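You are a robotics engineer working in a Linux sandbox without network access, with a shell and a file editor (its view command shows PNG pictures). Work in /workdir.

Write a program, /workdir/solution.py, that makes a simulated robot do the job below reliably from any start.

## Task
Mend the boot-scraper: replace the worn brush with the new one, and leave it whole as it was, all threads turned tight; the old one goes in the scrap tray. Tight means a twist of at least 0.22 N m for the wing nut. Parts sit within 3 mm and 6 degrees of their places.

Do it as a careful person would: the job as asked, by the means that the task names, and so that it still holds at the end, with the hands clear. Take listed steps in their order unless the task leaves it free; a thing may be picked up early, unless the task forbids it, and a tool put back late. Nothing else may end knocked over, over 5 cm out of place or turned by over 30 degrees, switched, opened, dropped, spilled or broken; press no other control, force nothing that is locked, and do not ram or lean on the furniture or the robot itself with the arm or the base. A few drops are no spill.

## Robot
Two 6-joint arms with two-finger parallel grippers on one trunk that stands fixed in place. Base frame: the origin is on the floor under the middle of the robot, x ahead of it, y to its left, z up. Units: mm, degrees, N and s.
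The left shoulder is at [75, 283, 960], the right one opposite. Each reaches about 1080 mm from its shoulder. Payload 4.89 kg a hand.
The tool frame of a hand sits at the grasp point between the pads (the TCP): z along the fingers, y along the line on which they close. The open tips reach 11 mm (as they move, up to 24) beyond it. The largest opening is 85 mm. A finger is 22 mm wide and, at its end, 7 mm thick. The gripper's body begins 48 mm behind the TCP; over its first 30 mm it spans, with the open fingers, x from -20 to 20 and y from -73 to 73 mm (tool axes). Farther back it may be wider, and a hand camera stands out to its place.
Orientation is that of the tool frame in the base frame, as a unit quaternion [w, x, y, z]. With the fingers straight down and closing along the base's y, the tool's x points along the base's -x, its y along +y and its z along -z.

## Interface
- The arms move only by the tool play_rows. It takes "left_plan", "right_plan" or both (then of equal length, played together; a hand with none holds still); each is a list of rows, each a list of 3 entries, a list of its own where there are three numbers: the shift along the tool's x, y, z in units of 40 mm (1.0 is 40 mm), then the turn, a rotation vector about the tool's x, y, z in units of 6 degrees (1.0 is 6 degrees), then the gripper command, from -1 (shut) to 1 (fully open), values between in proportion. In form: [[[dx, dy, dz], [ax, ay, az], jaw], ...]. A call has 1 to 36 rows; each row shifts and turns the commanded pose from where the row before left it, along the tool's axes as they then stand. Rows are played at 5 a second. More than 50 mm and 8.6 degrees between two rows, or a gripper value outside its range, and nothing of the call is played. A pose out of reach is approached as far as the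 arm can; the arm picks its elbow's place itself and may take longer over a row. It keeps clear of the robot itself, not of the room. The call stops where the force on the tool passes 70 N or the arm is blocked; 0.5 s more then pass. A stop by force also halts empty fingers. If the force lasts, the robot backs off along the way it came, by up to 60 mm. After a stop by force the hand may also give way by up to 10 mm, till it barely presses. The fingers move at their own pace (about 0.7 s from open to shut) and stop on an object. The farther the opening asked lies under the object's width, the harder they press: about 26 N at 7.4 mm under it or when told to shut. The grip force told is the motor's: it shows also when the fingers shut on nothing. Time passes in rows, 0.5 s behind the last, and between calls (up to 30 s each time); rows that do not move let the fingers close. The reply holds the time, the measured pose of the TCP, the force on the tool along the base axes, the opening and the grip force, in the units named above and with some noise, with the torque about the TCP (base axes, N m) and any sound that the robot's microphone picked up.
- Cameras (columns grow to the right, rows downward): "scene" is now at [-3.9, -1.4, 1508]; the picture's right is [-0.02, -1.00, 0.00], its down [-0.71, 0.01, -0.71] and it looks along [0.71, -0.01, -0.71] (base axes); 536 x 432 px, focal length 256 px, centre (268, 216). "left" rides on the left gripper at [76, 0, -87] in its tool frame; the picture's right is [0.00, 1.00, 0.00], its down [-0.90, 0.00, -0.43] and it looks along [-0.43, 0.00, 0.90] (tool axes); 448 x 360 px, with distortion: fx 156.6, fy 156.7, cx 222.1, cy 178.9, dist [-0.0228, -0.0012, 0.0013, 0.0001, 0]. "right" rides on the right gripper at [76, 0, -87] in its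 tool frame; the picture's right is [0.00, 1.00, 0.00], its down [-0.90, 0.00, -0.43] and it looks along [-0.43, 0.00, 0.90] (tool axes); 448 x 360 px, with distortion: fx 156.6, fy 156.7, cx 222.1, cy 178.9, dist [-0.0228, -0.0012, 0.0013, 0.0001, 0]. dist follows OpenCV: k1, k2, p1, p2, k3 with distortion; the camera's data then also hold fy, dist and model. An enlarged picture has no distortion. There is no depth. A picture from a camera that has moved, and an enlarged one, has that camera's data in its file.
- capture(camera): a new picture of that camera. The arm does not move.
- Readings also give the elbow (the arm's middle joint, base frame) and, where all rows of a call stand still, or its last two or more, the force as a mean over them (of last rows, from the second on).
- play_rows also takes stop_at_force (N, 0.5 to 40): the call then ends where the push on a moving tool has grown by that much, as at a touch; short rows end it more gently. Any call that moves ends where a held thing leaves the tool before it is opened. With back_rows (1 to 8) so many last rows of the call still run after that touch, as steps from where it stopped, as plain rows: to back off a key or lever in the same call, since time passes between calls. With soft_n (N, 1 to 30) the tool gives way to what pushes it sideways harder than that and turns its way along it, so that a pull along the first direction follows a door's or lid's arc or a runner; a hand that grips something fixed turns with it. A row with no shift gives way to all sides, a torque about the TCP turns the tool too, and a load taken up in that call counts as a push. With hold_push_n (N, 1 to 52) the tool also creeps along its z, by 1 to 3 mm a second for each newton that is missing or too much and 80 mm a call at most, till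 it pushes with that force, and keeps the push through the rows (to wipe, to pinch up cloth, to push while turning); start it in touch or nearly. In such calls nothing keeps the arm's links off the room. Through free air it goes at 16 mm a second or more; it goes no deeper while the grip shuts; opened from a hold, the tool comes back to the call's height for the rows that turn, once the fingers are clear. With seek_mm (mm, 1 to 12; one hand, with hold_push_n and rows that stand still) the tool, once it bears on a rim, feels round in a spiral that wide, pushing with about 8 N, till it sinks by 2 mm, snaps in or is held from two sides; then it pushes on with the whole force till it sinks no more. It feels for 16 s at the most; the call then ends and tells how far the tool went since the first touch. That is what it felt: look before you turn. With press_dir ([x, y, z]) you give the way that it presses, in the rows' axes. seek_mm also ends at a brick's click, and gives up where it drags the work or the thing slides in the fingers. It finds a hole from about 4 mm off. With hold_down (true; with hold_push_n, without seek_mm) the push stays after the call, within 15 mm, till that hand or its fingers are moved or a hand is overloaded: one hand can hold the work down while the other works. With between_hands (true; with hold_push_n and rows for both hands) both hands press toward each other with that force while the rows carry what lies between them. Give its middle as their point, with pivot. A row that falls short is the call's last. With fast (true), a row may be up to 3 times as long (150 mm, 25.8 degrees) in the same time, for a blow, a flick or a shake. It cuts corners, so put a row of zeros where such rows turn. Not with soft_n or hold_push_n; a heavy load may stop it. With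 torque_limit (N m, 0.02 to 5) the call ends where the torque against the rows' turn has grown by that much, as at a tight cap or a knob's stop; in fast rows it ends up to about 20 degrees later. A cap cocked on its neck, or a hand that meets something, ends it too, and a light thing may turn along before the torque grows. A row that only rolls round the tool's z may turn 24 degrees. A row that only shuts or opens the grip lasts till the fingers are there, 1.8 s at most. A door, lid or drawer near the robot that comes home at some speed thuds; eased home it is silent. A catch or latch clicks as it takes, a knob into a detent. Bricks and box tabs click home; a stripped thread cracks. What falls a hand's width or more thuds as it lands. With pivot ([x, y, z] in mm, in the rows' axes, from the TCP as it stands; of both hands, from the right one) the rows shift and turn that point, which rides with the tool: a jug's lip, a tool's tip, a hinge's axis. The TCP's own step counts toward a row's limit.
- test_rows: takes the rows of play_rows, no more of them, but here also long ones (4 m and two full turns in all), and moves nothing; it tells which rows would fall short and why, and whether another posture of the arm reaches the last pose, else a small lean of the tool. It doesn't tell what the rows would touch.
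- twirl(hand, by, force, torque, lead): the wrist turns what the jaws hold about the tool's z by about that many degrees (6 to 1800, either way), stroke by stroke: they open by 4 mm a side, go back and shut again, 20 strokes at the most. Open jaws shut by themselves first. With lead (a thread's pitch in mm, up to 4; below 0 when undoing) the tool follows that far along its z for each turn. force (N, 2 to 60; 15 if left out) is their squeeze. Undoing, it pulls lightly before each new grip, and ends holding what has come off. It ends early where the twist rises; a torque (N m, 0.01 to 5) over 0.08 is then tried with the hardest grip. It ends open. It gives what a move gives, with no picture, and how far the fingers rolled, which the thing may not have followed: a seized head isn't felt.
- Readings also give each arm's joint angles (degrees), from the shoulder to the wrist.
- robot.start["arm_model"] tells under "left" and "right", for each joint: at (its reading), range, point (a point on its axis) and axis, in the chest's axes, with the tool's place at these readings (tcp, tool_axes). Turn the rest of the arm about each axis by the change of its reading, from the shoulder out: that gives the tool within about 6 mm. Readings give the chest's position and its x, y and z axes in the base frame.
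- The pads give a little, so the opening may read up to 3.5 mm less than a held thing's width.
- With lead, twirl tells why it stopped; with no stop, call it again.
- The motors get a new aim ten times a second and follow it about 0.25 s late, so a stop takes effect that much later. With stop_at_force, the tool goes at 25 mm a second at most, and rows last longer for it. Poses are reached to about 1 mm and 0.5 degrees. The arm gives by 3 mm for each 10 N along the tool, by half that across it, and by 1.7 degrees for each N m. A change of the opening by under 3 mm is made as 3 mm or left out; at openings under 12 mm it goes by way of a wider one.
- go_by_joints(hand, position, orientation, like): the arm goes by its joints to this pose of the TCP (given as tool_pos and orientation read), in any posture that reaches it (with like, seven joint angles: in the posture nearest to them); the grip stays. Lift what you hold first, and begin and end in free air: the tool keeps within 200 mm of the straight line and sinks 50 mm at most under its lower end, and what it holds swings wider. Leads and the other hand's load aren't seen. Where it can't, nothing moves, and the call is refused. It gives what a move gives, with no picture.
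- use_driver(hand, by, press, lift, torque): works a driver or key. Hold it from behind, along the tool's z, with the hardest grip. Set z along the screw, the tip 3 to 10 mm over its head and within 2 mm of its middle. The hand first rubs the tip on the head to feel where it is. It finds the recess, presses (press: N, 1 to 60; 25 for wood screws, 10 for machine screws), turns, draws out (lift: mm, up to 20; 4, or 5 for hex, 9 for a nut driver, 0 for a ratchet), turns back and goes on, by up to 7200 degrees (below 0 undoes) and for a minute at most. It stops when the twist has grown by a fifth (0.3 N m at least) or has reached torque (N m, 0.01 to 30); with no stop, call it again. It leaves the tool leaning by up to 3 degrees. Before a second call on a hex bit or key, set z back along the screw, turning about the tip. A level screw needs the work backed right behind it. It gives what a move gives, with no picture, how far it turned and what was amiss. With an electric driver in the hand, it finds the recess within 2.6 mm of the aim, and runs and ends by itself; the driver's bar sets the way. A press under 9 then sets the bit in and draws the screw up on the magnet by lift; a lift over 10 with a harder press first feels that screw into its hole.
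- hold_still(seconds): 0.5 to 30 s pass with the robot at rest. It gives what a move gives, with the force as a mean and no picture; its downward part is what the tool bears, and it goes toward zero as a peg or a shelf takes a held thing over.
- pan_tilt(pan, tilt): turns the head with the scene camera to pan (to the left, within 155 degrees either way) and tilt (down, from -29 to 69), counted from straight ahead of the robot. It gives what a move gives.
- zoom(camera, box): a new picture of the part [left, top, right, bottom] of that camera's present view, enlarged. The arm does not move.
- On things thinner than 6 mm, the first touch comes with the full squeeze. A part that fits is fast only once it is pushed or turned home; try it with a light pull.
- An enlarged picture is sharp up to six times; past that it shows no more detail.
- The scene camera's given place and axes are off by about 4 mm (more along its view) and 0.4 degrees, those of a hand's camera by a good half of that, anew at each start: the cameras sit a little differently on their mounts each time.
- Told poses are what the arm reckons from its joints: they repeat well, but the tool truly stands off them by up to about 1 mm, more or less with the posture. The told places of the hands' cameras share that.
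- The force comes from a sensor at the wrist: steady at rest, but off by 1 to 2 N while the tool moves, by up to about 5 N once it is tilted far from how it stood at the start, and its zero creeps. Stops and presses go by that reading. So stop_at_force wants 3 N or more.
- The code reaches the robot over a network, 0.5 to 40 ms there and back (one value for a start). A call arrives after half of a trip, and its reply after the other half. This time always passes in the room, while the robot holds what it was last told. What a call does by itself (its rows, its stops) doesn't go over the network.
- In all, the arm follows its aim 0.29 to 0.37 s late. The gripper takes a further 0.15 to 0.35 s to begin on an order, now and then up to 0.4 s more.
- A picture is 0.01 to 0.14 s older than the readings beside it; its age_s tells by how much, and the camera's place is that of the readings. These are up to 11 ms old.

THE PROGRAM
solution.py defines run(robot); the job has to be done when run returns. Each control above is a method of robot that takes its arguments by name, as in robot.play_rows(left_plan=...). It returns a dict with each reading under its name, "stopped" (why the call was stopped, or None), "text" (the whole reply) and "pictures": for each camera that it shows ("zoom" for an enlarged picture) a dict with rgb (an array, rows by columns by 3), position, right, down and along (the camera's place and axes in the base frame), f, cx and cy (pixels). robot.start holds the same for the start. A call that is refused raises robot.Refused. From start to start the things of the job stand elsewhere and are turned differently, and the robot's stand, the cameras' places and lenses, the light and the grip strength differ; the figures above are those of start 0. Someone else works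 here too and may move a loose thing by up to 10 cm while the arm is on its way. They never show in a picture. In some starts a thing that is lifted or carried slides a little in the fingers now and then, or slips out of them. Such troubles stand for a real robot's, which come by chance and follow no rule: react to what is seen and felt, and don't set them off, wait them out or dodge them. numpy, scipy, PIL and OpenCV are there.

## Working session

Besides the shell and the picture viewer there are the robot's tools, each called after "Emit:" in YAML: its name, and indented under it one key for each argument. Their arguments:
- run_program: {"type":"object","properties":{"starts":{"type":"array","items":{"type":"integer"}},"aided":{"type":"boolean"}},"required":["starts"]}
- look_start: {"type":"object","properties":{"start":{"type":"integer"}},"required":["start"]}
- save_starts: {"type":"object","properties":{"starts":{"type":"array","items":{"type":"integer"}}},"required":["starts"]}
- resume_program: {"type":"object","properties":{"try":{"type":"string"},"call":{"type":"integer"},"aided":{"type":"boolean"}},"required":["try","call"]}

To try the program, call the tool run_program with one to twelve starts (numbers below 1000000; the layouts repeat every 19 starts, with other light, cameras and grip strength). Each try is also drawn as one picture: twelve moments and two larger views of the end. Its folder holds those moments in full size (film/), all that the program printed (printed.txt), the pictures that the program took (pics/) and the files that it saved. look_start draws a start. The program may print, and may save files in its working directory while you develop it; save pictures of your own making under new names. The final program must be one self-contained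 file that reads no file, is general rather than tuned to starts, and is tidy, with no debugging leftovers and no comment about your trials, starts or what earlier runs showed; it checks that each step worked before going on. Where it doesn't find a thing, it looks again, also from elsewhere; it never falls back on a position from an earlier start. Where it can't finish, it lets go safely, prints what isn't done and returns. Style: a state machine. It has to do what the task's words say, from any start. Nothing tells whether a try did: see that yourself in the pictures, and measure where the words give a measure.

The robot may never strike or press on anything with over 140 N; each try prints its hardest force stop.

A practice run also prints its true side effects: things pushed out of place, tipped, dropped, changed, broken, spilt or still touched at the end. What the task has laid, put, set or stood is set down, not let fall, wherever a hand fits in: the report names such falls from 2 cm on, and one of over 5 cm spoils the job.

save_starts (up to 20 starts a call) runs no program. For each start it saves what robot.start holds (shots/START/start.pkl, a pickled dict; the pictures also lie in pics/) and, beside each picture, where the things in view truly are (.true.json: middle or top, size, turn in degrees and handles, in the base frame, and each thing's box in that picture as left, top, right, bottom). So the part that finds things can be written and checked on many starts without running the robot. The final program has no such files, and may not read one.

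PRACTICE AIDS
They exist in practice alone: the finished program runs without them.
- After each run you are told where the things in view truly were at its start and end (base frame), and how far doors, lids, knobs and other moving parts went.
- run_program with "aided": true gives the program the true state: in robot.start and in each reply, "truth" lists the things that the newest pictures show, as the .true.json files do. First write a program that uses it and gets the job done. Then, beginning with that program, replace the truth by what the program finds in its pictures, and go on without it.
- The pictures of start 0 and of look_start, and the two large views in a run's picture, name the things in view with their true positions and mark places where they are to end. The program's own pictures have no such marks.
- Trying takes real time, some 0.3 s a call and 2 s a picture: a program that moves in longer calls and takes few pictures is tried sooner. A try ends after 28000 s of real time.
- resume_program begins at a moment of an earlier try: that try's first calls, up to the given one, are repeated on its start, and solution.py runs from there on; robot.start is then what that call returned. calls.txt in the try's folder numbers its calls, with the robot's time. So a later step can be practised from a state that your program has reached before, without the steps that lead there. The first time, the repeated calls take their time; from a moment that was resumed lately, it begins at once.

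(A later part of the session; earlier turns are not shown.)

```bash
cd /workdir && cat src/g_sight.py
```

```text
# ---------------------------------------------------------------- seeing where things are

EDGE_MATCH = 0.4
PATTERN_MATCH = 0.3
STUD = stud_shape()


class Workplace:
    """The arms, the things, and the ways of finding out where the things are."""

    def __init__(self, robot):
        self.robot = robot
        self.arms = left, right = Arm(robot, "left"), Arm(robot, "right")
        self.scraper = Thing("boot-scraper", scraper_shape(), 360, 0.55)
        self.tray = Thing("scrap tray", tray_shape(), 180, 0.45)
        self.worn = Part("worn brush", BRUSH, brush_shape("worn", "worn"), left, 0, PLATE_TOP)
        self.new = Part("new brush", BRUSH, brush_shape("wood", "straw"), right, 0, PLATE_TOP, "bench")
        self.blocks = {arm.sign: Part(f"{arm.side} side brush", BLOCK, block_shape(), arm, arm.sign,
                                      BLOCK_TOP - BLOCK_HEIGHT) for arm in self.arms}
        self.nuts = {arm.sign: Part(f"{arm.side} wing nut", NUT, nut_shape(), arm, arm.sign, BLOCK_TOP)
                     for arm in self.arms}

    def seat(self, part):
        return self.scraper.at @ part.seat

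    def stud(self, side):
        return self.scraper.at @ pose((0, side * STUD_OFFSET, STUD_TOP))

    def note_stud(self, side, at):
        """Shifts the scraper so that this stud stands at the pose."""
        self.scraper.at = shifted(self.scraper.at, *(at[:2, 3] - self.stud(side)[:2, 3]))

    def rest(self, arm):
        """Takes the hand out of the other hand's way and out of the head's view."""
        if not arm.resting:
            middle = 0.0 if self.scraper.at is None else self.scraper.at[1, 3]
            hold = at_height(arm.tool, 0) if arm.held else hand_pose(0)
            arm.travel(shifted(hold, 480 - hold[0, 3], middle + arm.sign * 420 - hold[1, 3], 200 if arm.held else 340))
            arm.resting = True

    # rough places

    def head_plans(self, middle, halves, cell):
        """Maps from the head's camera: as it stands, then turned."""
        corners = np.array([(middle[0] + x * halves[0], middle[1] + y * halves[1], 0)
                            for x in (-1, 1) for y in (-1, 1)])
        for pan in (None, 0, 25, -25):
            for arm in self.arms:
                self.rest(arm)
            if pan is not None:
                self.robot.pan_tilt(pan=pan, tilt=45)
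            bench = np.mean([arm.bench for arm in self.arms])
            box = View(self.robot.capture(camera="scene")["pictures"]["scene"], bench).box_round(corners, 30)
            yield Plan(View(self.robot.zoom(camera="scene", box=box)["pictures"]["zoom"], bench), middle, halves, cell)

    def plans_round(self, thing, arm):
        """Maps of the bench round the thing's last place: from the hand, the head, and the hand elsewhere."""
        middle, cell = thing.at[:2, 3].copy(), min(thing.shape.spacing, 3.0) + 0.5
        half = 150 + np.linalg.norm(thing.shape.corners[:, :2], axis=1).max()

        def from_hand(x, y):
            tool = arm.tool if arm.held else hand_pose(0)
            x = min(middle[0] + x, self.scraper.at[0, 3] + 40) - (140 if arm.held else 0)
            arm.travel(arm.within_reach(shifted(tool, *((x, middle[1] + y, 250) - tool[:3, 3]))))
            return Plan(arm.look(), middle, (half, half), cell)

        yield from_hand(0, 0)
        yield next(self.head_plans(middle, (half, half), cell))
        for y in (140, -140):
            yield from_hand(-40, y)

    def find(self, thing, plan):
        """Takes the thing's rough place from the map, if the map shows it."""
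        yaws = np.arange(-60, 61, 3) if thing is self.scraper else np.arange(0, thing.period, 4)
        twins = [part.at for part in (*self.nuts.values(), *self.blocks.values())
                 if part is not thing and part.where == "bench" and part.measured]
        at, score = plan.find(thing.shape, yaws, twins)
        if score > thing.likeness:
            thing.at, thing.measured = at, False
        return score > thing.likeness

    def sight(self, thing, arm, close_look):
        """Measures by `close_look`; where that does not see what it expects, searches for the thing first."""
        if not (thing.measured and close_look()):
            thing.measured, last = False, thing.at
            if not any(self.find(thing, plan) and close_look() for plan in self.plans_round(thing, arm)):
                thing.at = last
                raise Trouble(f"the {thing.name} is not to be seen")
            thing.measured = True

    # close looks

    def look_at(self, thing, arm, tool_for, reach=10.0, turn=6.0, rise=0.0):
        """Measures the thing from the tool pose that `tool_for` gives for its place; tells whether it is there."""
        for _ in range(3):
            arm.travel(arm.within_reach(tool_for()))
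            view = arm.look(thing.corners(), reach)
            at, matched = measure(thing.shape, thing.at, view, (reach, reach, rise, 0, 0, turn))
            if matched < EDGE_MATCH:
                return False
            near = distance(at, thing.at) < 0.7 * reach and angle_between(at, thing.at) < max(0.8 * turn, 4)
            thing.at = at
            if near or turn >= thing.period / 2:
                return True
        return False

    def look_at_stud(self, side, arm, tool):
        """Measures a stud's tip from the robot's side, past what the hand holds."""
        aside = -60 * self.scraper.at[:3, 0]
        arm.travel(arm.aimed_at(tool, self.stud(side)[:3, 3], 45, aside))
        block, tip, reach = self.blocks[side], self.stud(side), 10.0
        if block.where == "seat":
            seat = self.seat(block)
            view = arm.look(apply(seat, block.shape.corners[:8]), reach)
            at, matched = measure(block.shape, seat, view, (reach, reach, 0, 0, 0, 5))
            if matched < EDGE_MATCH:
                return False
            tip, reach = at_height(at, STUD_TOP), 2.5
        tip, matched = measure(STUD, tip, arm.look(apply(tip, STUD.corners), reach), (reach, reach, 0, 0, 0, 0))
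        if matched < EDGE_MATCH:
            return False
        self.note_stud(side, tip)
        return True

    def look_at_studs(self, arm, tool):
        """Measures both studs, and with them the scraper's turn."""
        tips = {}
        for side in (arm.sign, -arm.sign):
            if not self.look_at_stud(side, arm, tool):
                return False
            tips[side] = self.stud(side)[:3, 3]
        line = tips[1] - tips[-1]
        if abs(np.linalg.norm(line) - 2 * STUD_OFFSET) > 2:
            return False
        middle = (tips[1] + tips[-1]) / 2
        self.scraper.at = upright((*middle[:2], 0), np.degrees(np.arctan2(-line[0], line[1])))
        return True

    def view_of_load(self, part):
        return part.arm.look(apply(part.arm.tool @ part.in_hand, part.shape.corners), 8, past_load=False)

    def fit_load(self, part, start, view, pitch, roll=0.0):
        spread = (3, 0.4, 3, 0.5, pitch, 0.3 + roll / 3)
        return fit_edges(part.shape, start, [view], spread, part.arm.tool, (2.5, 1.6, 1.0, 0.7, 0.5, 0.4, 0.4))

    def learn_tufts(self, part):
        """Notes how the bristles look while the gripped brush still lies flat."""
        view = self.view_of_load(part)
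        at, matched = self.fit_load(part, part.arm.tool @ part.in_hand, view, 0)
        if matched < EDGE_MATCH:
            raise Trouble(f"the {part.name} cannot be made out between the fingers")
        part.in_hand, part.tufts = inverse(part.arm.tool) @ at, Tufts(view, at)

    def look_at_load(self, part):
        """Measures how the part sits between the fingers; tells whether it could."""
        tool, view = part.arm.tool, self.view_of_load(part)
        roll = 28 if part.kind is NUT and part.arm.width < NUT.width - 10 else 6 if part.kind is NUT else 0
        for ranges in ((2.5, 0, 2, 0, 2, roll), (14, 0, 12, 0, 20, min(roll, 6))):
            at, matched = self.fit_load(part, search_edges(part.shape, tool @ part.in_hand, view, ranges, tool),
                                        view, 3, roll)
            if part.tufts and matched > EDGE_MATCH:
                for reach in (15, 2):
                    at, likeness = part.tufts.pitched(view, at, reach)
                    at, matched = self.fit_load(part, at, view, 0)
                matched *= likeness > PATTERN_MATCH
            if matched > EDGE_MATCH:
                part.in_hand = inverse(tool) @ at
                return True
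        return False

    def calibrate(self, arm):
        """Learns how the camera sits on the hand from views round the side brush, and the bench's height by touch."""
        block, nut = self.blocks[arm.sign], self.nuts[arm.sign]
        arm.grip(OPEN)

        def views_round():
            block.at, views, places = self.seat(block), [], []
            arm.mount[:] = 0
            for yaw, ahead in ((90, 0), (0, 0), (-90, 0), (-90, 45)):
                tool = self.scraper.at @ pose((0, arm.sign * STUD_OFFSET, 0)) @ hand_pose(TRAVEL_HEIGHT + 8, yaw)
                arm.travel(arm.within_reach(tool @ pose((-ahead / 2, -ahead, 0))))
                views.append(arm.look(block.corners()[:8], 12))
                at, matched = measure(block.shape, block.at, views[-1], (14, 14, 0, 0, 0, 4))
                if matched < EDGE_MATCH / 2:
                    return None
                places.append(at)
            block.at = shifted(places[0], *((places[2][:3, 3] - places[0][:3, 3]) / 2))
            arm.mount[:3] = (block.at[:3, 3] - places[0][:3, 3]) @ views[0].told[:3, :3]
            return views if fit(views) else None

        def fit(views):
            block.at, matched = fit_edges(block.shape, block.at, views, (3, 3, 0, 0, 0, 2), None,
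                                          (4, 3, 2, 1.2, 0.8, 0.5, 0.4), (2.5, 2.5, 2.5, 0.25, 0.25, 0.25))
            return matched > EDGE_MATCH

        seen = []
        self.sight(self.scraper, arm, lambda: seen.append(views_round()) or seen[-1])
        views = seen[-1]
        nut.at, matched = measure(nut.shape, at_height(block.at, BLOCK_TOP), views[1], (2, 2, 0, 0, 0, 90))
        if matched < EDGE_MATCH:
            raise Trouble(f"the {nut.name} is not on its side brush")
        self.scraper.at = upright(self.scraper.at[:3, 3], yaw_of(block.at @ inverse(block.seat)))
        self.note_stud(arm.sign, nut.at)
        straddle = min((nut.at @ hand_pose(fingertip_reach(32), yaw) for yaw in (0, 180)),
                       key=lambda tool: abs(arm.twist(tool)))
        arm.travel(at_height(straddle, TRAVEL_HEIGHT + 8))
        arm.grip(32.0)
        arm.move(shifted(straddle, z=12), 15)
        if not arm.feel(shifted(straddle, z=-12), 3):
            raise Trouble(f"the fingers did not touch the {block.name}")
        error = arm.tool[2, 3] - straddle[2, 3]
        arm.bench += error
        for view in views:
            view.told[2, 3] -= error
        arm.mount[:3] += error * views[0].told[2, :3]
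        arm.move(shifted(arm.tool, z=8))
        arm.calibrated = fit(views)
        if not arm.calibrated:
            raise Trouble(f"the {arm.side} camera's views do not agree")
```

```bash
cd /workdir && cat src/h_job.py
```

```text
# ---------------------------------------------------------------- the job

TIGHT = 0.38                # N m; well over the least that counts as tight
TRIES = 6                   # for each step of the agenda
PARKING = {NUT: ((-85, 195), 34.0), BLOCK: ((-138, 75), 42.0)}     # place by the scraper, and room needed


class Job(Workplace):
    """The state machine. Each state is a method that returns the next state."""

    def __init__(self, robot):
        super().__init__(robot)
        nuts, blocks = self.nuts, self.blocks
        self.agenda = [(nuts[1], "bench"), (nuts[-1], "bench"), (blocks[-1], "bench"), (blocks[1], "bench"),
                       (self.worn, "tray"), (self.new, "seat"),
                       (blocks[-1], "seat"), (blocks[1], "seat"), (nuts[1], "seat"), (nuts[-1], "seat")]
        self.troubles = 0

    @property
    def part(self):
        return self.agenda[0][0]

    @property
    def goal(self):
        return self.agenda[0][1]

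    @property
    def arm(self):
        return self.part.arm

    def run(self, state):
        while state:
            try:
                state = state()
            except Trouble as trouble:
                print(f"{state.__name__}: {trouble}")
                self.troubles += 1
                state = self.recover if self.troubles < TRIES else self.give_up

    # ---- states

    def survey(self):
        """Finds the scraper, the tray and the new brush with the head's camera."""
        middle, halves = (800, 0), (400, 800)
        self.find(self.scraper, Plan(View(self.robot.start["pictures"]["scene"], BENCH_HEIGHT), middle, halves, 5))
        missing = [self.scraper, self.tray, self.new]
        for plan in self.head_plans(middle, halves, 5):
            missing = [thing for thing in missing if not self.find(thing, plan)]
            if not missing:
                return self.choose
        print("Not to be found: " + ", ".join(thing.name for thing in missing))
        return self.give_up

    def choose(self):
        """Picks the state that brings the agenda's first part nearer to its goal."""
        while self.agenda and self.part.where == self.goal:
            self.agenda.pop(0)
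            self.troubles = 0
        if not self.agenda:
            return self.finish
        for arm in self.arms:
            if arm is not self.arm:
                self.rest(arm)
        if not self.arm.calibrated:
            return self.learn_camera
        if self.goal == "bench" and self.part.parking is None:
            return self.find_parking
        if self.part.where == "hand":
            return self.put_on if self.goal == "seat" else self.lay_down
        if self.part.kind is NUT and self.part.where in ("seat", "thread"):
            return self.reach_nut
        return self.pick_up

    def learn_camera(self):
        self.calibrate(self.arm)
        return self.choose

    def find_parking(self):
        """Chooses the bare place nearest to the part's usual one by the scraper."""
        part, arm = self.part, self.arm
        (x, y), room = PARKING[part.kind]
        turned = upright((0, 0, 0), yaw_of(self.scraper.at if part.kind is NUT else self.seat(part)))
        centre = (part.shape.corners.min(0) + part.shape.corners.max(0)) / 2 * (1, 1, 0)
        wish = apply(self.scraper.at, (x, y * part.stud, 0)) + apply(turned, centre)
        for aside in ((0, 0), (0, 80 * part.stud), (-40, -80 * part.stud)):
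            arm.travel(arm.aimed_at(at_height(arm.tool if arm.held else hand_pose(0), 200), wish, 0, aside))
            plan = Plan(arm.look(), wish[:2], (150, 200), 2.5)
            cells = plan.grid[plan.clearance() >= room]
            ahead, along, _ = apply(inverse(self.scraper.at), cells).T
            cells = cells[(ahead < -40) & (np.hypot(ahead, np.abs(along) - STUD_OFFSET) > 120)]
            if len(cells):
                part.parking = pose(cells[np.linalg.norm(cells - wish, axis=1).argmin()]) @ turned @ pose(-centre)
                return self.choose
        raise Trouble(f"there is no bare place for the {part.name}")

    def reach_nut(self):
        """Finds a nut on its stud and brings the open fingers down beside it."""
        nut, arm = self.part, self.arm
        arm.grip(HUB_OPENING)
        self.sight(self.scraper, arm, lambda: self.look_at_nut(nut))
        hub = self.hub_grip(nut)
        arm.travel(at_height(hub, arm.tool[2, 3]))
        if arm.feel(hub, 8, 5):
            raise Trouble(f"the fingers met something beside the {nut.name}")
        return self.screw_on if self.goal == "seat" else self.unscrew

    def unscrew(self):
        nut, arm = self.part, self.arm
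        for _ in range(20):
            stroke = self.take_hub(nut)
            arm.play(arm.roll_rows(stroke, pitch=THREAD_PITCH))
            self.note_turn(nut, stroke)
            if not arm.feel(shifted(arm.tool, z=10), 5):
                self.hold(nut, hand_pose(HUB_GRIP_HEIGHT))
                arm.rise()
                return self.choose
        raise Trouble(f"the {nut.name} does not come off")

    def pick_up(self):
        part, arm, kind = self.part, self.arm, self.part.kind
        if self.goal == "tray":
            self.sight_tray()
        arm.grip(OPEN)
        self.sight_part(part)
        grip = self.grip_for(part)
        tool = part.at @ grip
        arm.travel(at_height(tool, arm.tool[2, 3]))
        arm.grip(kind.opening)
        arm.move(at_height(tool, part.corners()[:, 2].max() + 30), 25)
        if arm.feel(tool, 10, 5):
            raise Trouble(f"the fingers met something beside the {part.name}")
        arm.shut_on(kind.width, part.name)
        on_studs = part.where == "seat"
        self.hold(part, grip)
        if kind is BRUSH:
            self.learn_tufts(part)
        if on_studs:
            self.slide(part, STUD_TOP + 8)
        arm.rise()
        return self.choose

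    def lay_down(self):
        """Sets the part on the bench or into the tray."""
        part, arm = self.part, self.arm
        self.look_at_load(part)
        place = self.tray_place() if self.goal == "tray" else self.turned_for(part, part.parking, 0)
        part.parking = None
        arm.travel(at_height(place @ inverse(part.in_hand), arm.safe_height()))
        for height in (45, 8):
            self.look_at_load(part)
            if arm.feel(shifted(place, z=height) @ inverse(part.in_hand), 6, 5):
                raise Trouble(f"something is in the way of the {part.name}")
        if not arm.feel(shifted(place, z=-14) @ inverse(part.in_hand), part.kind.press):
            raise Trouble(f"the {part.name} did not come down on its place")
        part.at = place
        self.let_go(part, self.goal)
        self.sight_part(part)
        return self.choose

    def put_on(self):
        """Brings the part over its stud or studs."""
        part, arm = self.part, self.arm
        if part.kind is BRUSH:
            self.swing(self.seat(part), 90 * arm.sign)

        def look():
            tool = at_height(self.over_seat(part, 0), arm.safe_height())
            return self.look_at_stud(part.stud, arm, tool) if part.stud else self.look_at_studs(arm, tool)

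        self.sight(self.scraper, arm, look)
        self.look_at_load(part)
        arm.travel(self.over_seat(part, STUD_TOP + 9))
        if not self.look_at_load(part):
            raise Trouble(f"the {part.name} cannot be made out between the fingers")
        return self.start_thread if part.kind is NUT else self.slide_down

    def slide_down(self):
        """Works a brush over the studs' tips and shoulders, then lowers it to its seat."""
        part, arm = self.part, self.arm
        for level in (STUD_TOP, STUD_SHOULDER):
            for radius in (1.3, 1.8, 2.4):
                arm.move(self.over_seat(part, level + 1.5), 4)
                arm.wiggle(self.over_seat(part, level - 4), radius)
                if self.look_at_load(part) and part.feet().max() < level - 2.2:
                    break
            else:
                raise Trouble(f"the {part.name} does not go over a stud")
        height = part.seat[2, 3]
        self.slide(part, height + 5)
        if not arm.feel(self.over_seat(part, height - 8), part.kind.press):
            raise Trouble(f"the {part.name} did not come down on its seat")
        self.let_go(part, "seat")
        self.sight_part(part)
        return self.choose

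    def start_thread(self):
        """Sets the nut on the stud's tip, turns it under a light push, and pulls to try the thread."""
        nut, arm = self.part, self.arm
        arm.move(self.over_seat(nut, STUD_TOP + 3), 4)
        if not arm.feel(self.over_seat(nut, STUD_TOP - 5), 3):
            raise Trouble(f"the {nut.name} missed its stud")
        nut.at = upright(self.stud(nut.stud)[:3, 3], yaw_of(arm.tool @ nut.in_hand))
        arm.play(arm.roll_rows(180, 15), hold_push_n=4)
        if not arm.feel(shifted(arm.tool, z=10), 8):
            raise Trouble(f"the thread did not take the {nut.name}")
        self.note_turn(nut, 180)
        arm.held, nut.where = None, "thread"
        return self.screw_on

    def screw_on(self):
        """Runs the nut down until it bears, slowly for the last turn."""
        nut, arm = self.part, self.arm
        for _ in range(16):
            stroke = self.take_hub(nut)
            before, step = arm.twist(arm.tool), 10 if nut.at[2, 3] > BLOCK_TOP + THREAD_PITCH else 5
            bears = arm.play(arm.roll_rows(stroke, step, THREAD_PITCH), torque_limit=0.2)
            self.note_turn(nut, before - arm.twist(arm.tool))
            if bears:
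                return self.tighten
        raise Trouble(f"the {nut.name} does not come to bear")

    def tighten(self):
        """Turns on in small steps until the twist is reached, and looks that the nut sits on the side brush."""
        nut, arm = self.part, self.arm
        if arm.twist(arm.tool) < 70 - WRIST_TURN:
            self.take_hub(nut)
        twists = [0.0, 0.0]
        while min(twists[-2:]) < TIGHT:
            if len(twists) > 40 or arm.twist(arm.tool) < -WRIST_TURN or len(twists) > 12 and max(twists) < 0.12:
                raise Trouble(f"the {nut.name} does not get tight")
            twists.append(arm.wring(4 if twists[-1] < 0.2 else 2 if twists[-1] < TIGHT else 0.5))
        arm.grip(HUB_OPENING)
        self.sight(self.scraper, arm, lambda: self.look_at_nut(nut))
        if nut.at[2, 3] > BLOCK_TOP + 2.5:
            raise Trouble(f"the {nut.name} stands over its seat")
        nut.where = "seat"
        print(f"The {nut.name} is tight: {max(twists):.2f} N m.")
        return self.choose

    def recover(self):
        """Lifts the hand clear, with the part if it still has it, to go on with a fresh look."""
        part, arm = self.part, self.arm
        if self.scraper.at is None or self.tray.at is None or self.new.at is None:
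            return self.survey
        if arm.held and arm.width < 6:
            part.at = upright((*arm.tool[:2, 3], 0), 0)
            arm.held, part.where, part.measured = None, "bench", False
        if not arm.held:
            arm.grip(part.kind.opening)
        else:
            self.look_at_load(part)
            if part.kind is not NUT and distance(arm.tool @ part.in_hand, self.seat(part)) < 8:
                self.slide(part, STUD_TOP + 8)
        arm.feel(at_height(arm.tool, max(arm.safe_height(), arm.tool[2, 3])), 15, 5)
        return self.choose

    def give_up(self):
        """Sets down what is held, takes the hands away and tells what is left."""
        for arm in self.arms:
            try:
                if arm.held:
                    arm.feel(at_height(arm.tool, 20), 4, 3)
                    self.let_go(arm.held, "bench")
                self.rest(arm)
            except Trouble as trouble:
                print(f"give_up: {trouble}")
        print("Not done: " + "; ".join(f"{part.name} to the {goal}" for part, goal in self.agenda))

    def finish(self):
        for arm in self.arms:
            self.rest(arm)
        print("Done: the new brush is in, both wing nuts are tight and the worn brush is in the scrap tray.")

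    # ---- helpers of the states

    def hold(self, part, grip):
        part.arm.held, part.where, part.in_hand, part.tufts = part, "hand", inverse(grip), None

    def let_go(self, part, where):
        arm = part.arm
        arm.held, part.where, part.measured = None, where, True
        arm.grip(part.kind.opening)
        arm.move(shifted(arm.tool, z=part.kind.hover), 25)

    def turned_for(self, part, place, yaw):
        """Of the like ways in which the held part can lie at the place, the one that turns the hand nearest to `yaw`."""
        ways = [place @ upright((0, 0, 0), turn) for turn in range(0, 360, part.period)]
        return min(ways, key=lambda way: abs(wrap(yaw_of(way @ inverse(part.in_hand) @ DOWN) - yaw)))

    def over_seat(self, part, height):
        """The tool that holds the part in line with its seat, with its foot at the height."""
        seat = at_height(self.seat(part), height)
        if part.kind is NUT:
            return self.turned_for(part, seat @ upright((0, 0, 0), 90), 90) @ inverse(part.in_hand)
        return self.turned_for(part, seat, 90 * part.arm.sign) @ inverse(part.in_hand)

    def slide(self, part, height):
        """Takes the held part along its studs to a height, and levels it on the way whenever it has tipped."""
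        arm = part.arm
        for _ in range(8):
            now = arm.tool @ part.in_hand
            if np.abs(part.feet() - height).max() < 2.5:
                return
            level = self.turned_for(part, at_height(self.seat(part), now[2, 3]), yaw_of(arm.tool @ DOWN))
            if tilt_of(now) > 1.5:
                arm.move(level @ inverse(part.in_hand))
            arm.feel(shifted(level, z=np.clip(height - now[2, 3], -45, 45)) @ inverse(part.in_hand), 10, 4)
            self.look_at_load(part)
        raise Trouble(f"the {part.name} sticks on a stud")

    def grip_for(self, part):
        """The tool in the part's axes: as upright as the arm's reach allows, here and over the part's seat."""
        arm, kind, best = part.arm, part.kind, (-np.inf, None)
        lift = STUD_TOP + 8
        yaws = sorted(kind.grip_yaws, key=lambda yaw: abs(wrap(yaw_of(part.at) + yaw - 20 * arm.sign)))
        for lean, yaw in itertools.product(kind.leans, yaws):
            grip = hand_pose(kind.grip_height, yaw, lean)
            places = [at_height(part.at, lift)]
            if self.goal == "seat" and kind is not NUT:
                seat = at_height(self.seat(part), lift)
                places.append(seat if kind is BLOCK else seat @ upright((0, 0, 0), 90 + 90 * arm.sign - yaw))
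            spare = min(arm.spare_reach(place @ grip) for place in places)
            if abs(arm.twist(part.at @ grip)) < WRIST_TURN and spare > best[0]:
                best = (spare, grip)
                if spare > 10:
                    break
        return best[1] if best[1] is not None else hand_pose(kind.grip_height, yaws[0])

    def swing(self, place, yaw):
        """Turns a held brush for the place, well in front of whatever stands behind the scraper."""
        part, arm = self.part, self.arm
        tool = at_height(self.turned_for(part, place, yaw) @ inverse(part.in_hand), arm.safe_height())
        if angle_between(tool, arm.tool) > 15:
            arm.travel(shifted(arm.tool, x=min(self.scraper.at[0, 3] - 60 - arm.tool[0, 3], 0)))
            arm.move(shifted(tool, *(arm.tool[:2, 3] - tool[:2, 3])))

    def sight_part(self, part):
        """Measures a part that lies on the bench, in the tray or on its seat."""
        arm = part.arm

        def look():
            return self.look_at(part, arm, lambda: shifted(part.at @ self.grip_for(part), z=part.kind.hover))

        def look_on_seat():
            part.at = self.seat(part)
            if part.kind is BRUSH:
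                seen = self.look_at_studs(arm, hand_pose(TRAVEL_HEIGHT, 90 * arm.sign))
                part.at = self.seat(part)
                return seen
            if not look():
                return False
            self.note_stud(part.stud, part.at)
            return True

        if part.where == "seat":
            self.sight(self.scraper, arm, look_on_seat)
        else:
            self.sight(part, arm, look)

    def sight_tray(self):
        tray, arm = self.tray, self.arm
        self.sight(tray, arm, lambda: self.look_at(
            tray, arm, lambda: pose(tray.at[:3, 3]) @ hand_pose(230), reach=14))

    def tray_place(self):
        """Where the worn brush is to lie; the tray is measured again from beside it."""
        part, arm, tray = self.part, self.arm, self.tray

        def place():
            return self.turned_for(part, at_height(tray.at, TRAY_FLOOR), 0)

        def beside():
            tool = at_height(place() @ inverse(part.in_hand), arm.safe_height() + 10)
            return shifted(tool, x=-50, y=-110)

        arm.travel(shifted(arm.tool, *(beside()[:2, 3] - arm.tool[:2, 3])))
        self.swing(place(), 0)
        self.sight(tray, arm, lambda: self.look_at(tray, arm, beside, reach=14))
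        return place()

    def look_at_nut(self, nut):
        """Measures a nut on its stud, by way of the side brush under it."""
        arm, block = nut.arm, self.blocks[nut.stud]
        block.at = self.seat(block)
        tool = arm.tool if distance(arm.tool, block.at) < 20 else pose(block.at[:3, 3]) @ hand_pose(0)
        if not self.look_at(block, arm, lambda: shifted(tool, *(at_height(block.at, 160)[:3, 3] - tool[:3, 3]))):
            return False
        start = at_height(block.at, BLOCK_TOP + 3)
        view = arm.look(apply(start, nut.shape.corners), 10)
        nut.at, matched = measure(nut.shape, start, view, (2.5, 2.5, 3.5, 0, 0, 90))
        if matched > EDGE_MATCH:
            self.note_stud(nut.stud, nut.at)
        return matched > EDGE_MATCH

    def hub_grip(self, nut):
        """The tool across the nut's hub, turned so that the wrist has most of a half turn to give."""
        way = 1 if self.goal == "seat" else -1
        tools = [nut.at @ hand_pose(HUB_GRIP_HEIGHT, yaw) for yaw in (0, 180)]
        return max((tool for tool in tools if abs(nut.arm.twist(tool)) <= WRIST_TURN),
                   key=lambda tool: way * nut.arm.twist(tool))

    def take_hub(self, nut):
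        """Opens, turns back and grips the nut's hub; returns the stroke that the wrist then has to give."""
        arm, hub = nut.arm, self.hub_grip(nut)
        arm.grip(HUB_OPENING)
        back = arm.twist(arm.tool) - arm.twist(hub)
        arm.play(arm.rows_along(arm.way_to(hub @ pose(turn=(0, 0, -back)), 10)) + arm.roll_rows(back))
        arm.shut_on(HUB_WIDTH, nut.name)
        way = 1 if self.goal == "seat" else -1
        return way * min(180, WRIST_TURN + way * arm.twist(hub))

    def note_turn(self, nut, angle):
        height = max(nut.at[2, 3] - THREAD_PITCH * angle / 360, BLOCK_TOP)
        nut.at = at_height(nut.at @ upright((0, 0, 0), -angle), height)


def run(robot):
    job = Job(robot)
    job.run(job.survey)
```

```bash
cd /workdir && cat dev/build.py dev/lg.sh dev/ed.py dev/common.py dev/showfit.py dev/mont.py; nproc; free -g
```

```text
import sys,glob,pickle,base64,re
src=''.join(open(f).read() for f in sorted(glob.glob('/workdir/src/*.py')))
a=dict(x.split('=',1) for x in sys.argv[1:] if '=' in x)
if 'final' not in sys.argv:
    body=src.split('# ---- states')[1].split('# ---- helpers')[0]
    states=re.findall(r'    def (\w+)\(self\)',body)
    res=None
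    if 'resume' in a:
        d,c=a['resume'].split(':'); f=glob.glob(f'/workdir/runs/{d}*/**/dev.pkl',recursive=True)[0]
        res=base64.b64encode(pickle.load(open(f,'rb'))['snaps'][int(c)]).decode()
    src+=open('/workdir/dev/tail.py').read()+f'\nSTATES={states!r}\nRESUME={res!r}\nSTOP={a.get("stop")}\n'
    if 'extra' in a: src+=open(a['extra']).read()
open('/workdir/solution.py','w').write(src); compile(src,'s','exec'); print(len(src.split('\n')),'lines')
#!/bin/bash
# lg.sh run from to
f=$(ls -d /workdir/runs/$1*)/log.txt
sed -n "${2:-1},${3:-\$}p" $f | sed "s/{'stop_at_force': \([0-9.]*\)}/saf\1/; s/, /,/g; s/  */ /g; s/\[\"stopped in row \([0-9]*\)[^]]*force on the tool changed.*/STOP\1/" | cut -c1-${W:-150}
import os; os.chdir('/workdir')
def sub(f,a,b,n=1):
    s=open(f).read(); assert s.count(a)>=1,(f,a); s=s.replace(a,b) if n==0 else s.replace(a,b,n); open(f,'w').write(s)
def between(f,a,b,new):
    s=open(f).read(); i=s.index(a); j=s.index(b,i); open(f,'w').write(s[:i]+new+s[j:])
A,B,C,D,E,F,G,H=['src/'+n for n in sorted(os.listdir('src')) if n[0] in 'abcdefgh' and n[1]=='_']
import sys,glob,json,time,pickle; sys.path.insert(0,'/workdir/dev')
from vis import load
from PIL import Image
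exec(''.join(open(f).read() for f in sorted(glob.glob('/workdir/src/*.py'))))
np.set_printoptions(precision=2,suppress=True,linewidth=200)
def overlay(view,items,k=2,text=None):
    im=cv2.resize(view.rgb.astype(np.uint8),None,fx=k,fy=k,interpolation=cv2.INTER_CUBIC)
    for shape,at in items:
        pts,_=visible_edges(shape,at,view)
        for p in view.pixels(apply(at,pts)): cv2.circle(im,(int(((p[0]+.5)*k-.5)*16),int(((p[1]+.5)*k-.5)*16)),int(10*max(k,1.4)),(0,255,255),-1,cv2.LINE_AA,4)
    if text: cv2.putText(im,text,(3,14),0,.45,(255,255,0),1,cv2.LINE_AA)
    return im
def sheet(ims,cols,out='/workdir/pics/m.png'):
    h=max(i.shape[0] for i in ims); w=max(i.shape[1] for i in ims)
    W=np.zeros((h*((len(ims)+cols-1)//cols),w*cols,3),np.uint8)
    for k,i in enumerate(ims): W[(k//cols)*h:(k//cols)*h+i.shape[0],(k%cols)*w:(k%cols)*w+i.shape[1]]=i
    Image.fromarray(W).save(out)
import os
def rundir(n): return glob.glob(f'/workdir/runs/{n}*')[0]
def picmap(n):
    d=rundir(n); calls=[int(l.split()[0]) for l in open(d+'/calls.txt') if l.split() and l.split()[-1] in('zoom','capture')]
    pics=sorted((f for f in glob.glob(d+'/pics/*.png') if not os.path.basename(f).startswith('000')),key=lambda f:int(os.path.basename(f).split('_')[0]))
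    return dict(zip(calls[len(calls)-len(pics):],pics))
def fits(n): return pickle.load(open(rundir(n)+'/dev.pkl','rb'))['fits']
def view_of(n,f):
    v=View(load(picmap(n)[f['pic']]),740,f['mount'].copy(),f['blockers']); v.told=f['told'].copy(); return v
SHAPES=lambda: dict(nut=nut_shape(),block=block_shape(),worn=brush_shape('worn','worn'),straw=brush_shape('wood','straw'),scraper=scraper_shape(),tray=tray_shape(),stud=stud_shape())
import sys; sys.path.insert(0,'/workdir/dev')
from common import *
n=sys.argv[1]; S=SHAPES(); ims=[]; k=float(os.environ.get('K',1.5))
for p in sys.argv[2:]:
    fs=[f for f in fits(n) if f['pic']==int(p)]
    if not fs:
        im=np.array(Image.open(picmap(n)[int(p)]).convert('RGB')); ims.append(cv2.resize(im,None,fx=k,fy=k,interpolation=cv2.INTER_CUBIC)); continue
    f=fs[-1]; ims.append(overlay(view_of(n,f),[(S[f['name']],f['at'])],k,f"{p} {f['name']} q{f['q']:.2f}"))
sheet(ims,int(os.environ.get('C',2)))
import sys
from PIL import Image, ImageDraw
out=sys.argv[1]; cols=int(sys.argv[2]); sc=float(sys.argv[3]); fs=sys.argv[4:]
ims=[Image.open(f).convert('RGB') for f in fs]
ims=[i.resize((int(i.width*sc),int(i.height*sc)),Image.LANCZOS) for i in ims]
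w=max(i.width for i in ims);h=max(i.height for i in ims)
W=Image.new('RGB',(w*cols,h*((len(ims)+cols-1)//cols)))
for k,i in enumerate(ims):
    ImageDraw.Draw(i).text((3,3),'/'.join(fs[k].split('/')[-3:]).replace('pics/',''),fill=(255,255,0))
    W.paste(i,((k%cols)*w,(k//cols)*h))
W.save(out)
2
               total        used        free      shared  buff/cache   available
Mem:               3           0           3           0           0           3
Swap:              0           0           0
```

```bash
cd /workdir && cat dev/tail.py dev/vis.py; cat dev/x3.py | head -60; ls runs/017_start4 runs/017_start4/film; cat runs/017_start4/printed.txt | head -40
```

```text
# ======== dev harness
import pickle, time, base64, io, traceback, os, zlib
np.set_printoptions(precision=2, suppress=True, linewidth=250)
_DEV = dict(calls=0, truth=[], pic=None, clock=0, fits=[], job=None)
import builtins
_LOG = []
def print(*a): _LOG.append(' '.join(str(x) for x in a))
def _p(at): return f"{at[:3,3]} yaw {yaw_of(at):.1f} tilt {tilt_of(at):.1f}"
class _Proxy:
    def __init__(s, r): s._r = r; s.start = r.start; s.Refused = r.Refused
    def __getattr__(s, name):
        f = getattr(s._r, name)
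        def g(**k):
            r = f(**k); _DEV['calls'] += 1
            if r.get('truth'): _DEV['truth'] = r['truth']
            if name in ('capture', 'zoom'): _DEV['pic'] = _DEV['calls']
            elif name == 'play_rows':
                h = 'left' if 'left_plan' in k else 'right'; _DEV['clock'] = r['clock']
                o = {a: b for a, b in k.items() if not a.endswith('plan')}
                tx = [l[:130] for l in r['text'].split('\n') if 'joints allow' not in l and not l.startswith(('left_', 'right_', 'chest', 'head', 'clock', 'stops so far', 'left joints', 'right joints', 'truth'))]
                q = r[h + '_orientation']; R = np.eye(4); R[:3, :3] = Rotation.from_quat(np.roll(q, -1)).as_matrix(); R = R @ DOWN
                print(f"  #{_DEV['calls']} t{r['clock']} {h[0]} n{len(k[h+'_plan'])} {o or ''} p{r[h+'_tool_pos']} y{yaw_of(R):.1f} l{tilt_of(R):.1f} F{r[h+'_ft_force']} T{r[h+'_ft_torque']} w{r[h+'_grip_width']} {tx or ''}")
            return r
        return g
_View0 = View.__init__
def _vi(s, picture, *a, **k):
    _View0(s, picture, *a, **k); s.pic = _DEV['pic']
View.__init__ = _vi
def _truth(at):
    best = None
    for t in _DEV['truth']:
        if 'centre' in t:
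            d = np.hypot(*(np.array(t['centre'][:2]) - at[:2, 3])) + abs(t['foot_top_z'][0] - 740 - at[2, 3])
            if best is None or d < best[0]: best = (d, t)
    return f"| T {best[1]['name']} {best[1]['centre'][:2]} z{best[1]['foot_top_z'][0]-740} y{best[1]['yaw']} t{best[1]['tilt']}" if best and best[0] < 40 else ''
_fit0 = fit_edges
def fit_edges(shape, start, views, spread, *a, **k):
    at, q = _fit0(shape, start, views, spread, *a, **k)
    name = shape.name
    print(f"FIT pic{views[0].pic} {name} q{q:.2f} {_p(at)} {_truth(at)}" + (f" mount {views[0].mount}" if len(views) > 1 else ''))
    v = views[0]
    _DEV['fits'].append(dict(pic=v.pic, name=name, start=start, at=at, q=q, told=v.told.copy(), mount=v.mount.copy(), blockers=v.blockers, args=_DEV.get('search')))
    return at, q
_search0 = search_edges
def search_edges(shape, start, view, ranges, axes=None):
    _DEV['search'] = (start, ranges, axes); return _search0(shape, start, view, ranges, axes)
def _named(n):
    f = globals()[n + '_shape']
    def g(*a):
        s = f(*a); s.name = n if not a else a[1]; return s
    globals()[n + '_shape'] = g
for _n in ('nut', 'block', 'brush', 'scraper', 'tray'): _named(_n)
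STUD.name = 'stud'
_pit0 = Tufts.pitched
def _pit(s, *a):
    at, q = _pit0(s, *a); print(f"FIT tufts q{q:.2f} {_p(at)}"); return at, q
Tufts.pitched = _pit
_find0 = Plan.find
def _find(s, shape, *a):
    at, q = _find0(s, shape, *a); print(f"COL pic{s.view.pic} {shape.name} q{q:.2f} {at is not None and _p(at)} {at is not None and _truth(at)}"); return at, q
Plan.find = _find
def _snapshot(job, state):
    def sp(t):
        t.tuftsd = getattr(t, 'tufts', None) and t.tufts.__dict__
        return {k: v for k, v in t.__dict__.items() if k in ('at', 'measured', 'where', 'in_hand', 'parking', 'tuftsd', 'attitude')}
    things = [job.scraper, job.tray, job.worn, job.new, *job.blocks.values(), *job.nuts.values()]
    return pickle.dumps(dict(state=state.__name__, calls=_DEV['calls'], left=len(job.agenda), things=[sp(t) for t in things],
        arms=[dict(opening=a.opening, bench=a.bench, mount=a.mount.copy(), calibrated=a.calibrated, resting=a.resting, held=a.held and things.index(a.held)) if not a.held else dict(opening=a.opening, bench=a.bench, mount=a.mount.copy(), calibrated=a.calibrated, resting=a.resting, held=things.index(a.held)) for a in job.arms],
        start=_DEV['start']))
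def _slim(start):
    s = {k: v for k, v in start.items() if k not in ('truth', 'text')}
    s['pictures'] = {c: {k: (np.zeros_like(v) if k == 'rgb' else v) for k, v in p.items()} for c, p in start['pictures'].items()}
    return zlib.compress(pickle.dumps(s))
def run(robot):
    px = _Proxy(robot); snaps = {}
    if RESUME:
        sn = pickle.loads(base64.b64decode(RESUME)); now = robot.start
        _DEV['start'] = sn['start']; px.start = pickle.loads(zlib.decompress(sn['start'])); job = Job(px)
        things = [job.scraper, job.tray, job.worn, job.new, *job.blocks.values(), *job.nuts.values()]
        for t, d in zip(things, sn['things']):
            t.__dict__.update(d)
            if d.get('tuftsd'): t.tufts = Tufts.__new__(Tufts); t.tufts.__dict__.update(d['tuftsd'])
        if 'left_tool_pos' not in now: now = robot.hold_still(seconds=0.5); sn['calls'] += 1
        for a, d in zip(job.arms, sn['arms']):
            a.mount[:] = d.pop('mount'); h = d.pop('held'); a.held = None if h is None else things[h]; a.__dict__.update(d); a.reading = now
        job.agenda = job.agenda[len(job.agenda) - sn['left']:]; _DEV['calls'] = sn['calls']; first = sn['state']
    else:
        _DEV['start'] = _slim(robot.start); job = Job(px); first = 'survey'
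    def traced(name):
        f = getattr(job, name)
        def g():
            print(f"STATE {name} call {_DEV['calls']} t{_DEV['clock']} {job.agenda[0][0].name + '>' + job.agenda[0][1] if job.agenda else ''} cpu {time.process_time():.0f}")
            snaps.setdefault(_DEV['calls'], _snapshot(job, g))
            if STOP and STOP(job, name): return None
            return f()
        g.__name__ = name; return g
    for name in STATES: setattr(job, name, traced(name))
    try: job.run(getattr(job, first))
    except Exception: print(traceback.format_exc())
    finally:
        pickle.dump(dict(fits=_DEV["fits"], snaps=snaps), open("dev.pkl", "wb")); open("log.txt", "w").write("\n".join(_LOG) + "\n")
        builtins.print("\n".join([l for l in _LOG if not l.startswith(("  #", "FIT", "COL", "STATE", "PROBE"))][-12:]))
import json, numpy as np, cv2
from PIL import Image
def load(path):
    path=path.replace('.png','').replace('.json','')
    c=json.load(open(path+'.json')); c['rgb']=np.array(Image.open(path+'.png').convert('RGB')); return c
def proj(c,P):
    P=np.asarray(P,float); d=P-np.array(c['position'])
    z=d@np.array(c['along']); x=d@np.array(c['right'])/z; y=d@np.array(c['down'])/z
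    if c.get('dist') is not None:
        k1,k2,p1,p2,k3=c['dist']; r2=x*x+y*y; g=1+k1*r2+k2*r2**2+k3*r2**3
        x,y=x*g+2*p1*x*y+p2*(r2+2*x*x), y*g+p1*(r2+2*y*y)+2*p2*x*y
    return np.stack([c['f']*x+c['cx'],c.get('fy',c['f'])*y+c['cy']],-1)
def ray(c,uv):
    uv=np.asarray(uv,float)
    x=(uv[...,0]-c['cx'])/c['f']; y=(uv[...,1]-c['cy'])/c.get('fy',c['f'])
    if c.get('dist') is not None:
        q=cv2.undistortPoints(np.stack([x,y],-1).reshape(-1,1,2),np.eye(3),np.array(c['dist'],float)).reshape(uv.shape); x,y=q[...,0],q[...,1]
    return x[...,None]*np.array(c['right'])+y[...,None]*np.array(c['down'])+np.array(c['along'])
def hit(c,uv,z):
    d=ray(c,uv); o=np.array(c['position']); return o+d*((z-o[2])/d[...,2])[...,None]
def ortho(c,x0,y0,z,hx,hy,res,grid=None):
    xs=x0+np.arange(hx,-hx-1e-6,-res); ys=y0+np.arange(hy,-hy-1e-6,-res)
    X,Y=np.meshgrid(xs,ys,indexing='ij'); uv=proj(c,np.stack([X,Y,np.full_like(X,z)],-1)).astype(np.float32)-0.5
    im=cv2.remap(c['rgb'],uv[...,0],uv[...,1],cv2.INTER_CUBIC)
    if grid:
        for k in np.arange(-int(hx/grid)*grid,hx+1e-6,grid):
            i=int(round((hx-k)/res)); 
            if i<im.shape[0]: im[i,::3]=(0,255,255); cv2.putText(im,'%g'%k,(2,i-2),0,.35,(255,255,0))
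        for k in np.arange(-int(hy/grid)*grid,hy+1e-6,grid):
            i=int(round((hy-k)/res)); 
            if i<im.shape[1]: im[::3,i]=(0,255,255); cv2.putText(im,'%g'%k,(i+2,10),0,.35,(255,255,0))
    return im
_i=Job.__init__
def _init(s,r):
    _i(s,r); s.agenda[-1],s.agenda[-2]=s.agenda[-2],s.agenda[-1]
Job.__init__=_init
runs/017_start4:
calls.txt
dev.pkl
film
film.png
log.txt
pics
printed.txt
solution.py

runs/017_start4/film:
00_0s.png
01_34s.png
02_69s.png
03_103s.png
04_148s.png
05_209s.png
06_330s.png
07_453s.png
08_599s.png
09_705s.png
10_835s.png
11_950s.png
lay_down: the left side brush left the fingers
recover: the left side brush left the fingers
The left wing nut is tight: 0.49 N m.
The right wing nut is tight: 0.47 N m.
Done: the new brush is in, both wing nuts are tight and the worn brush is in the scrap tray.
```

View /workdir/start0/pics/000_scene.png

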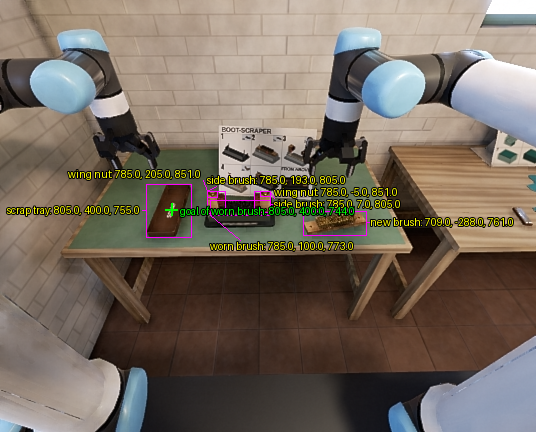

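```bash
cd /workdir && for s in 4 6; do echo == $s; grep -n "left the" runs/017_start$s/log.txt | cut -c1-260; done; echo; grep -n "left the" runs/012_start0/log.txt runs/012_start0/printed.txt 2>/dev/null| cut -c1-260
```

```text
== 4
267:  #232 t397.1 l n14 {'stop_at_force': 6} p[548.1, 79.7, 844.2] y-90.2 l0.4 F[-0.1, -0.4, -0.5] T[0.08, 0.01, 0.02] w36.8 ['stopped in row 14 (left hand): the held thing left the tool; the commanded pose is now the measured one']
268:lay_down: the left side brush left the fingers
273:recover: the left side brush left the fingers
== 6
260:  #227 t390.4 l n10 {'stop_at_force': 10} p[785.5, 4.6, 913.1] y-89.6 l0.2 F[0.0, 0.0, -1.0] T[-0.01, 0.0, -0.01] w38.4 ['stopped in row 10 (left hand): the held thing left the tool; the commanded pose is now the measured one']
261:pick_up: the left side brush left the fingers
266:recover: the left side brush left the fingers
351:  #283 t464.7 r n5  p[808.9, -440.2, 879.4] y16.7 l0.1 F[-0.3, 0.1, -0.9] T[-0.02, -0.01, 0.0] w40.7 ['stopped in row 5 (right hand): the held thing left the tool; the commanded pose is now the measured one']
352:pick_up: the new brush left the fingers
357:recover: the new brush left the fingers

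runs/012_start0/printed.txt:95:  #83 t135.9 l n4  p[647.4, 284.8, 880.7] y89.7 l0.4 F[-0.4, -1.0, -0.2] T[0.14, -0.03, 0.01] w0.0 ["left joints allow a turn about the tool's z of: [260.0, -80.0]", 'heard: thud', 'stopped in row 4 (left hand): the held thing le
runs/012_start0/printed.txt:96:lay_down: the left wing nut left the fingers
```

```bash
cd /workdir && grep -n STATE runs/017_start4/log.txt | cut -c1-120 | head -90
```

```text
1:STATE survey call 0 t0 left wing nut>bench cpu 0
8:STATE choose call 4 t4.4 left wing nut>bench cpu 2
9:STATE learn_camera call 4 t4.4 left wing nut>bench cpu 2
28:STATE choose call 19 t30.0 left wing nut>bench cpu 3
29:STATE find_parking call 19 t30.0 left wing nut>bench cpu 3
32:STATE choose call 22 t34.1 left wing nut>bench cpu 3
33:STATE reach_nut call 22 t34.1 left wing nut>bench cpu 3
40:STATE unscrew call 28 t43.4 left wing nut>bench cpu 4
95:STATE choose call 82 t144.8 left wing nut>bench cpu 4
96:STATE lay_down call 82 t144.8 left wing nut>bench cpu 4
110:STATE choose call 95 t166.5 left wing nut>bench cpu 6
113:STATE learn_camera call 97 t171.2 right wing nut>bench cpu 6
130:STATE choose call 110 t194.7 right wing nut>bench cpu 6
131:STATE find_parking call 110 t194.7 right wing nut>bench cpu 6
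134:STATE choose call 113 t198.7 right wing nut>bench cpu 6
135:STATE reach_nut call 113 t198.7 right wing nut>bench cpu 6
142:STATE unscrew call 119 t208.1 right wing nut>bench cpu 8
197:STATE choose call 173 t308.9 right wing nut>bench cpu 8
198:STATE lay_down call 173 t308.9 right wing nut>bench cpu 8
212:STATE choose call 186 t329.6 right wing nut>bench cpu 9
213:STATE find_parking call 186 t329.6 right side brush>bench cpu 9
216:STATE choose call 189 t334.3 right side brush>bench cpu 9
217:STATE pick_up call 189 t334.3 right side brush>bench cpu 9
230:STATE choose call 201 t352.9 right side brush>bench cpu 10
231:STATE lay_down call 201 t352.9 right side brush>bench cpu 10
243:STATE choose call 212 t366.5 right side brush>bench cpu 10
246:STATE find_parking call 214 t370.7 left side brush>bench cpu 10
248:STATE choose call 216 t373.6 left side brush>bench cpu 10
249:STATE pick_up call 216 t373.6 left side brush>bench cpu 10
262:STATE choose call 228 t391.8 left side brush>bench cpu 10
263:STATE lay_down call 228 t391.8 left side brush>bench cpu 10
269:STATE recover call 232 t397.1 left side brush>bench cpu 10
274:STATE recover call 234 t400.9 left side brush>bench cpu 10
277:STATE choose call 236 t403.5 left side brush>bench cpu 10
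278:STATE pick_up call 236 t403.5 worn brush>tray cpu 10
312:STATE choose call 257 t430.9 worn brush>tray cpu 11
313:STATE lay_down call 257 t430.9 worn brush>tray cpu 11
342:STATE choose call 273 t452.9 worn brush>tray cpu 12
344:STATE pick_up call 274 t455.2 new brush>seat cpu 12
357:STATE choose call 286 t470.7 new brush>seat cpu 12
358:STATE put_on call 286 t470.7 new brush>seat cpu 12
376:STATE slide_down call 295 t481.5 new brush>seat cpu 13
436:STATE choose call 322 t531.7 new brush>seat cpu 14
437:STATE pick_up call 322 t531.7 right side brush>seat cpu 14
448:STATE choose call 332 t548.7 right side brush>seat cpu 14
449:STATE put_on call 332 t548.7 right side brush>seat cpu 14
455:STATE slide_down call 337 t551.4 right side brush>seat cpu 14
471:STATE choose call 352 t577.9 right side brush>seat cpu 14
473:STATE pick_up call 353 t581.0 left side brush>seat cpu 14
486:STATE choose call 365 t598.7 left side brush>seat cpu 15
487:STATE put_on call 365 t598.7 left side brush>seat cpu 15
493:STATE slide_down call 370 t601.4 left side brush>seat cpu 15
509:STATE choose call 385 t627.8 left side brush>seat cpu 15
510:STATE pick_up call 385 t627.8 left wing nut>seat cpu 15
521:STATE choose call 395 t644.6 left wing nut>seat cpu 15
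522:STATE put_on call 395 t644.6 left wing nut>seat cpu 15
529:STATE start_thread call 401 t647.3 left wing nut>seat cpu 16
534:STATE screw_on call 405 t655.2 left wing nut>seat cpu 16
575:STATE tighten call 445 t759.8 left wing nut>seat cpu 16
597:STATE choose call 465 t785.9 left wing nut>seat cpu 17
599:STATE pick_up call 466 t790.5 right wing nut>seat cpu 17
610:STATE choose call 476 t804.8 right wing nut>seat cpu 17
611:STATE put_on call 476 t804.8 right wing nut>seat cpu 17
618:STATE start_thread call 482 t811.5 right wing nut>seat cpu 18
623:STATE screw_on call 486 t819.2 right wing nut>seat cpu 18
664:STATE tighten call 526 t926.5 right wing nut>seat cpu 18
681:STATE choose call 541 t945.4 right wing nut>seat cpu 20
682:STATE finish call 541 t945.4  cpu 20
```

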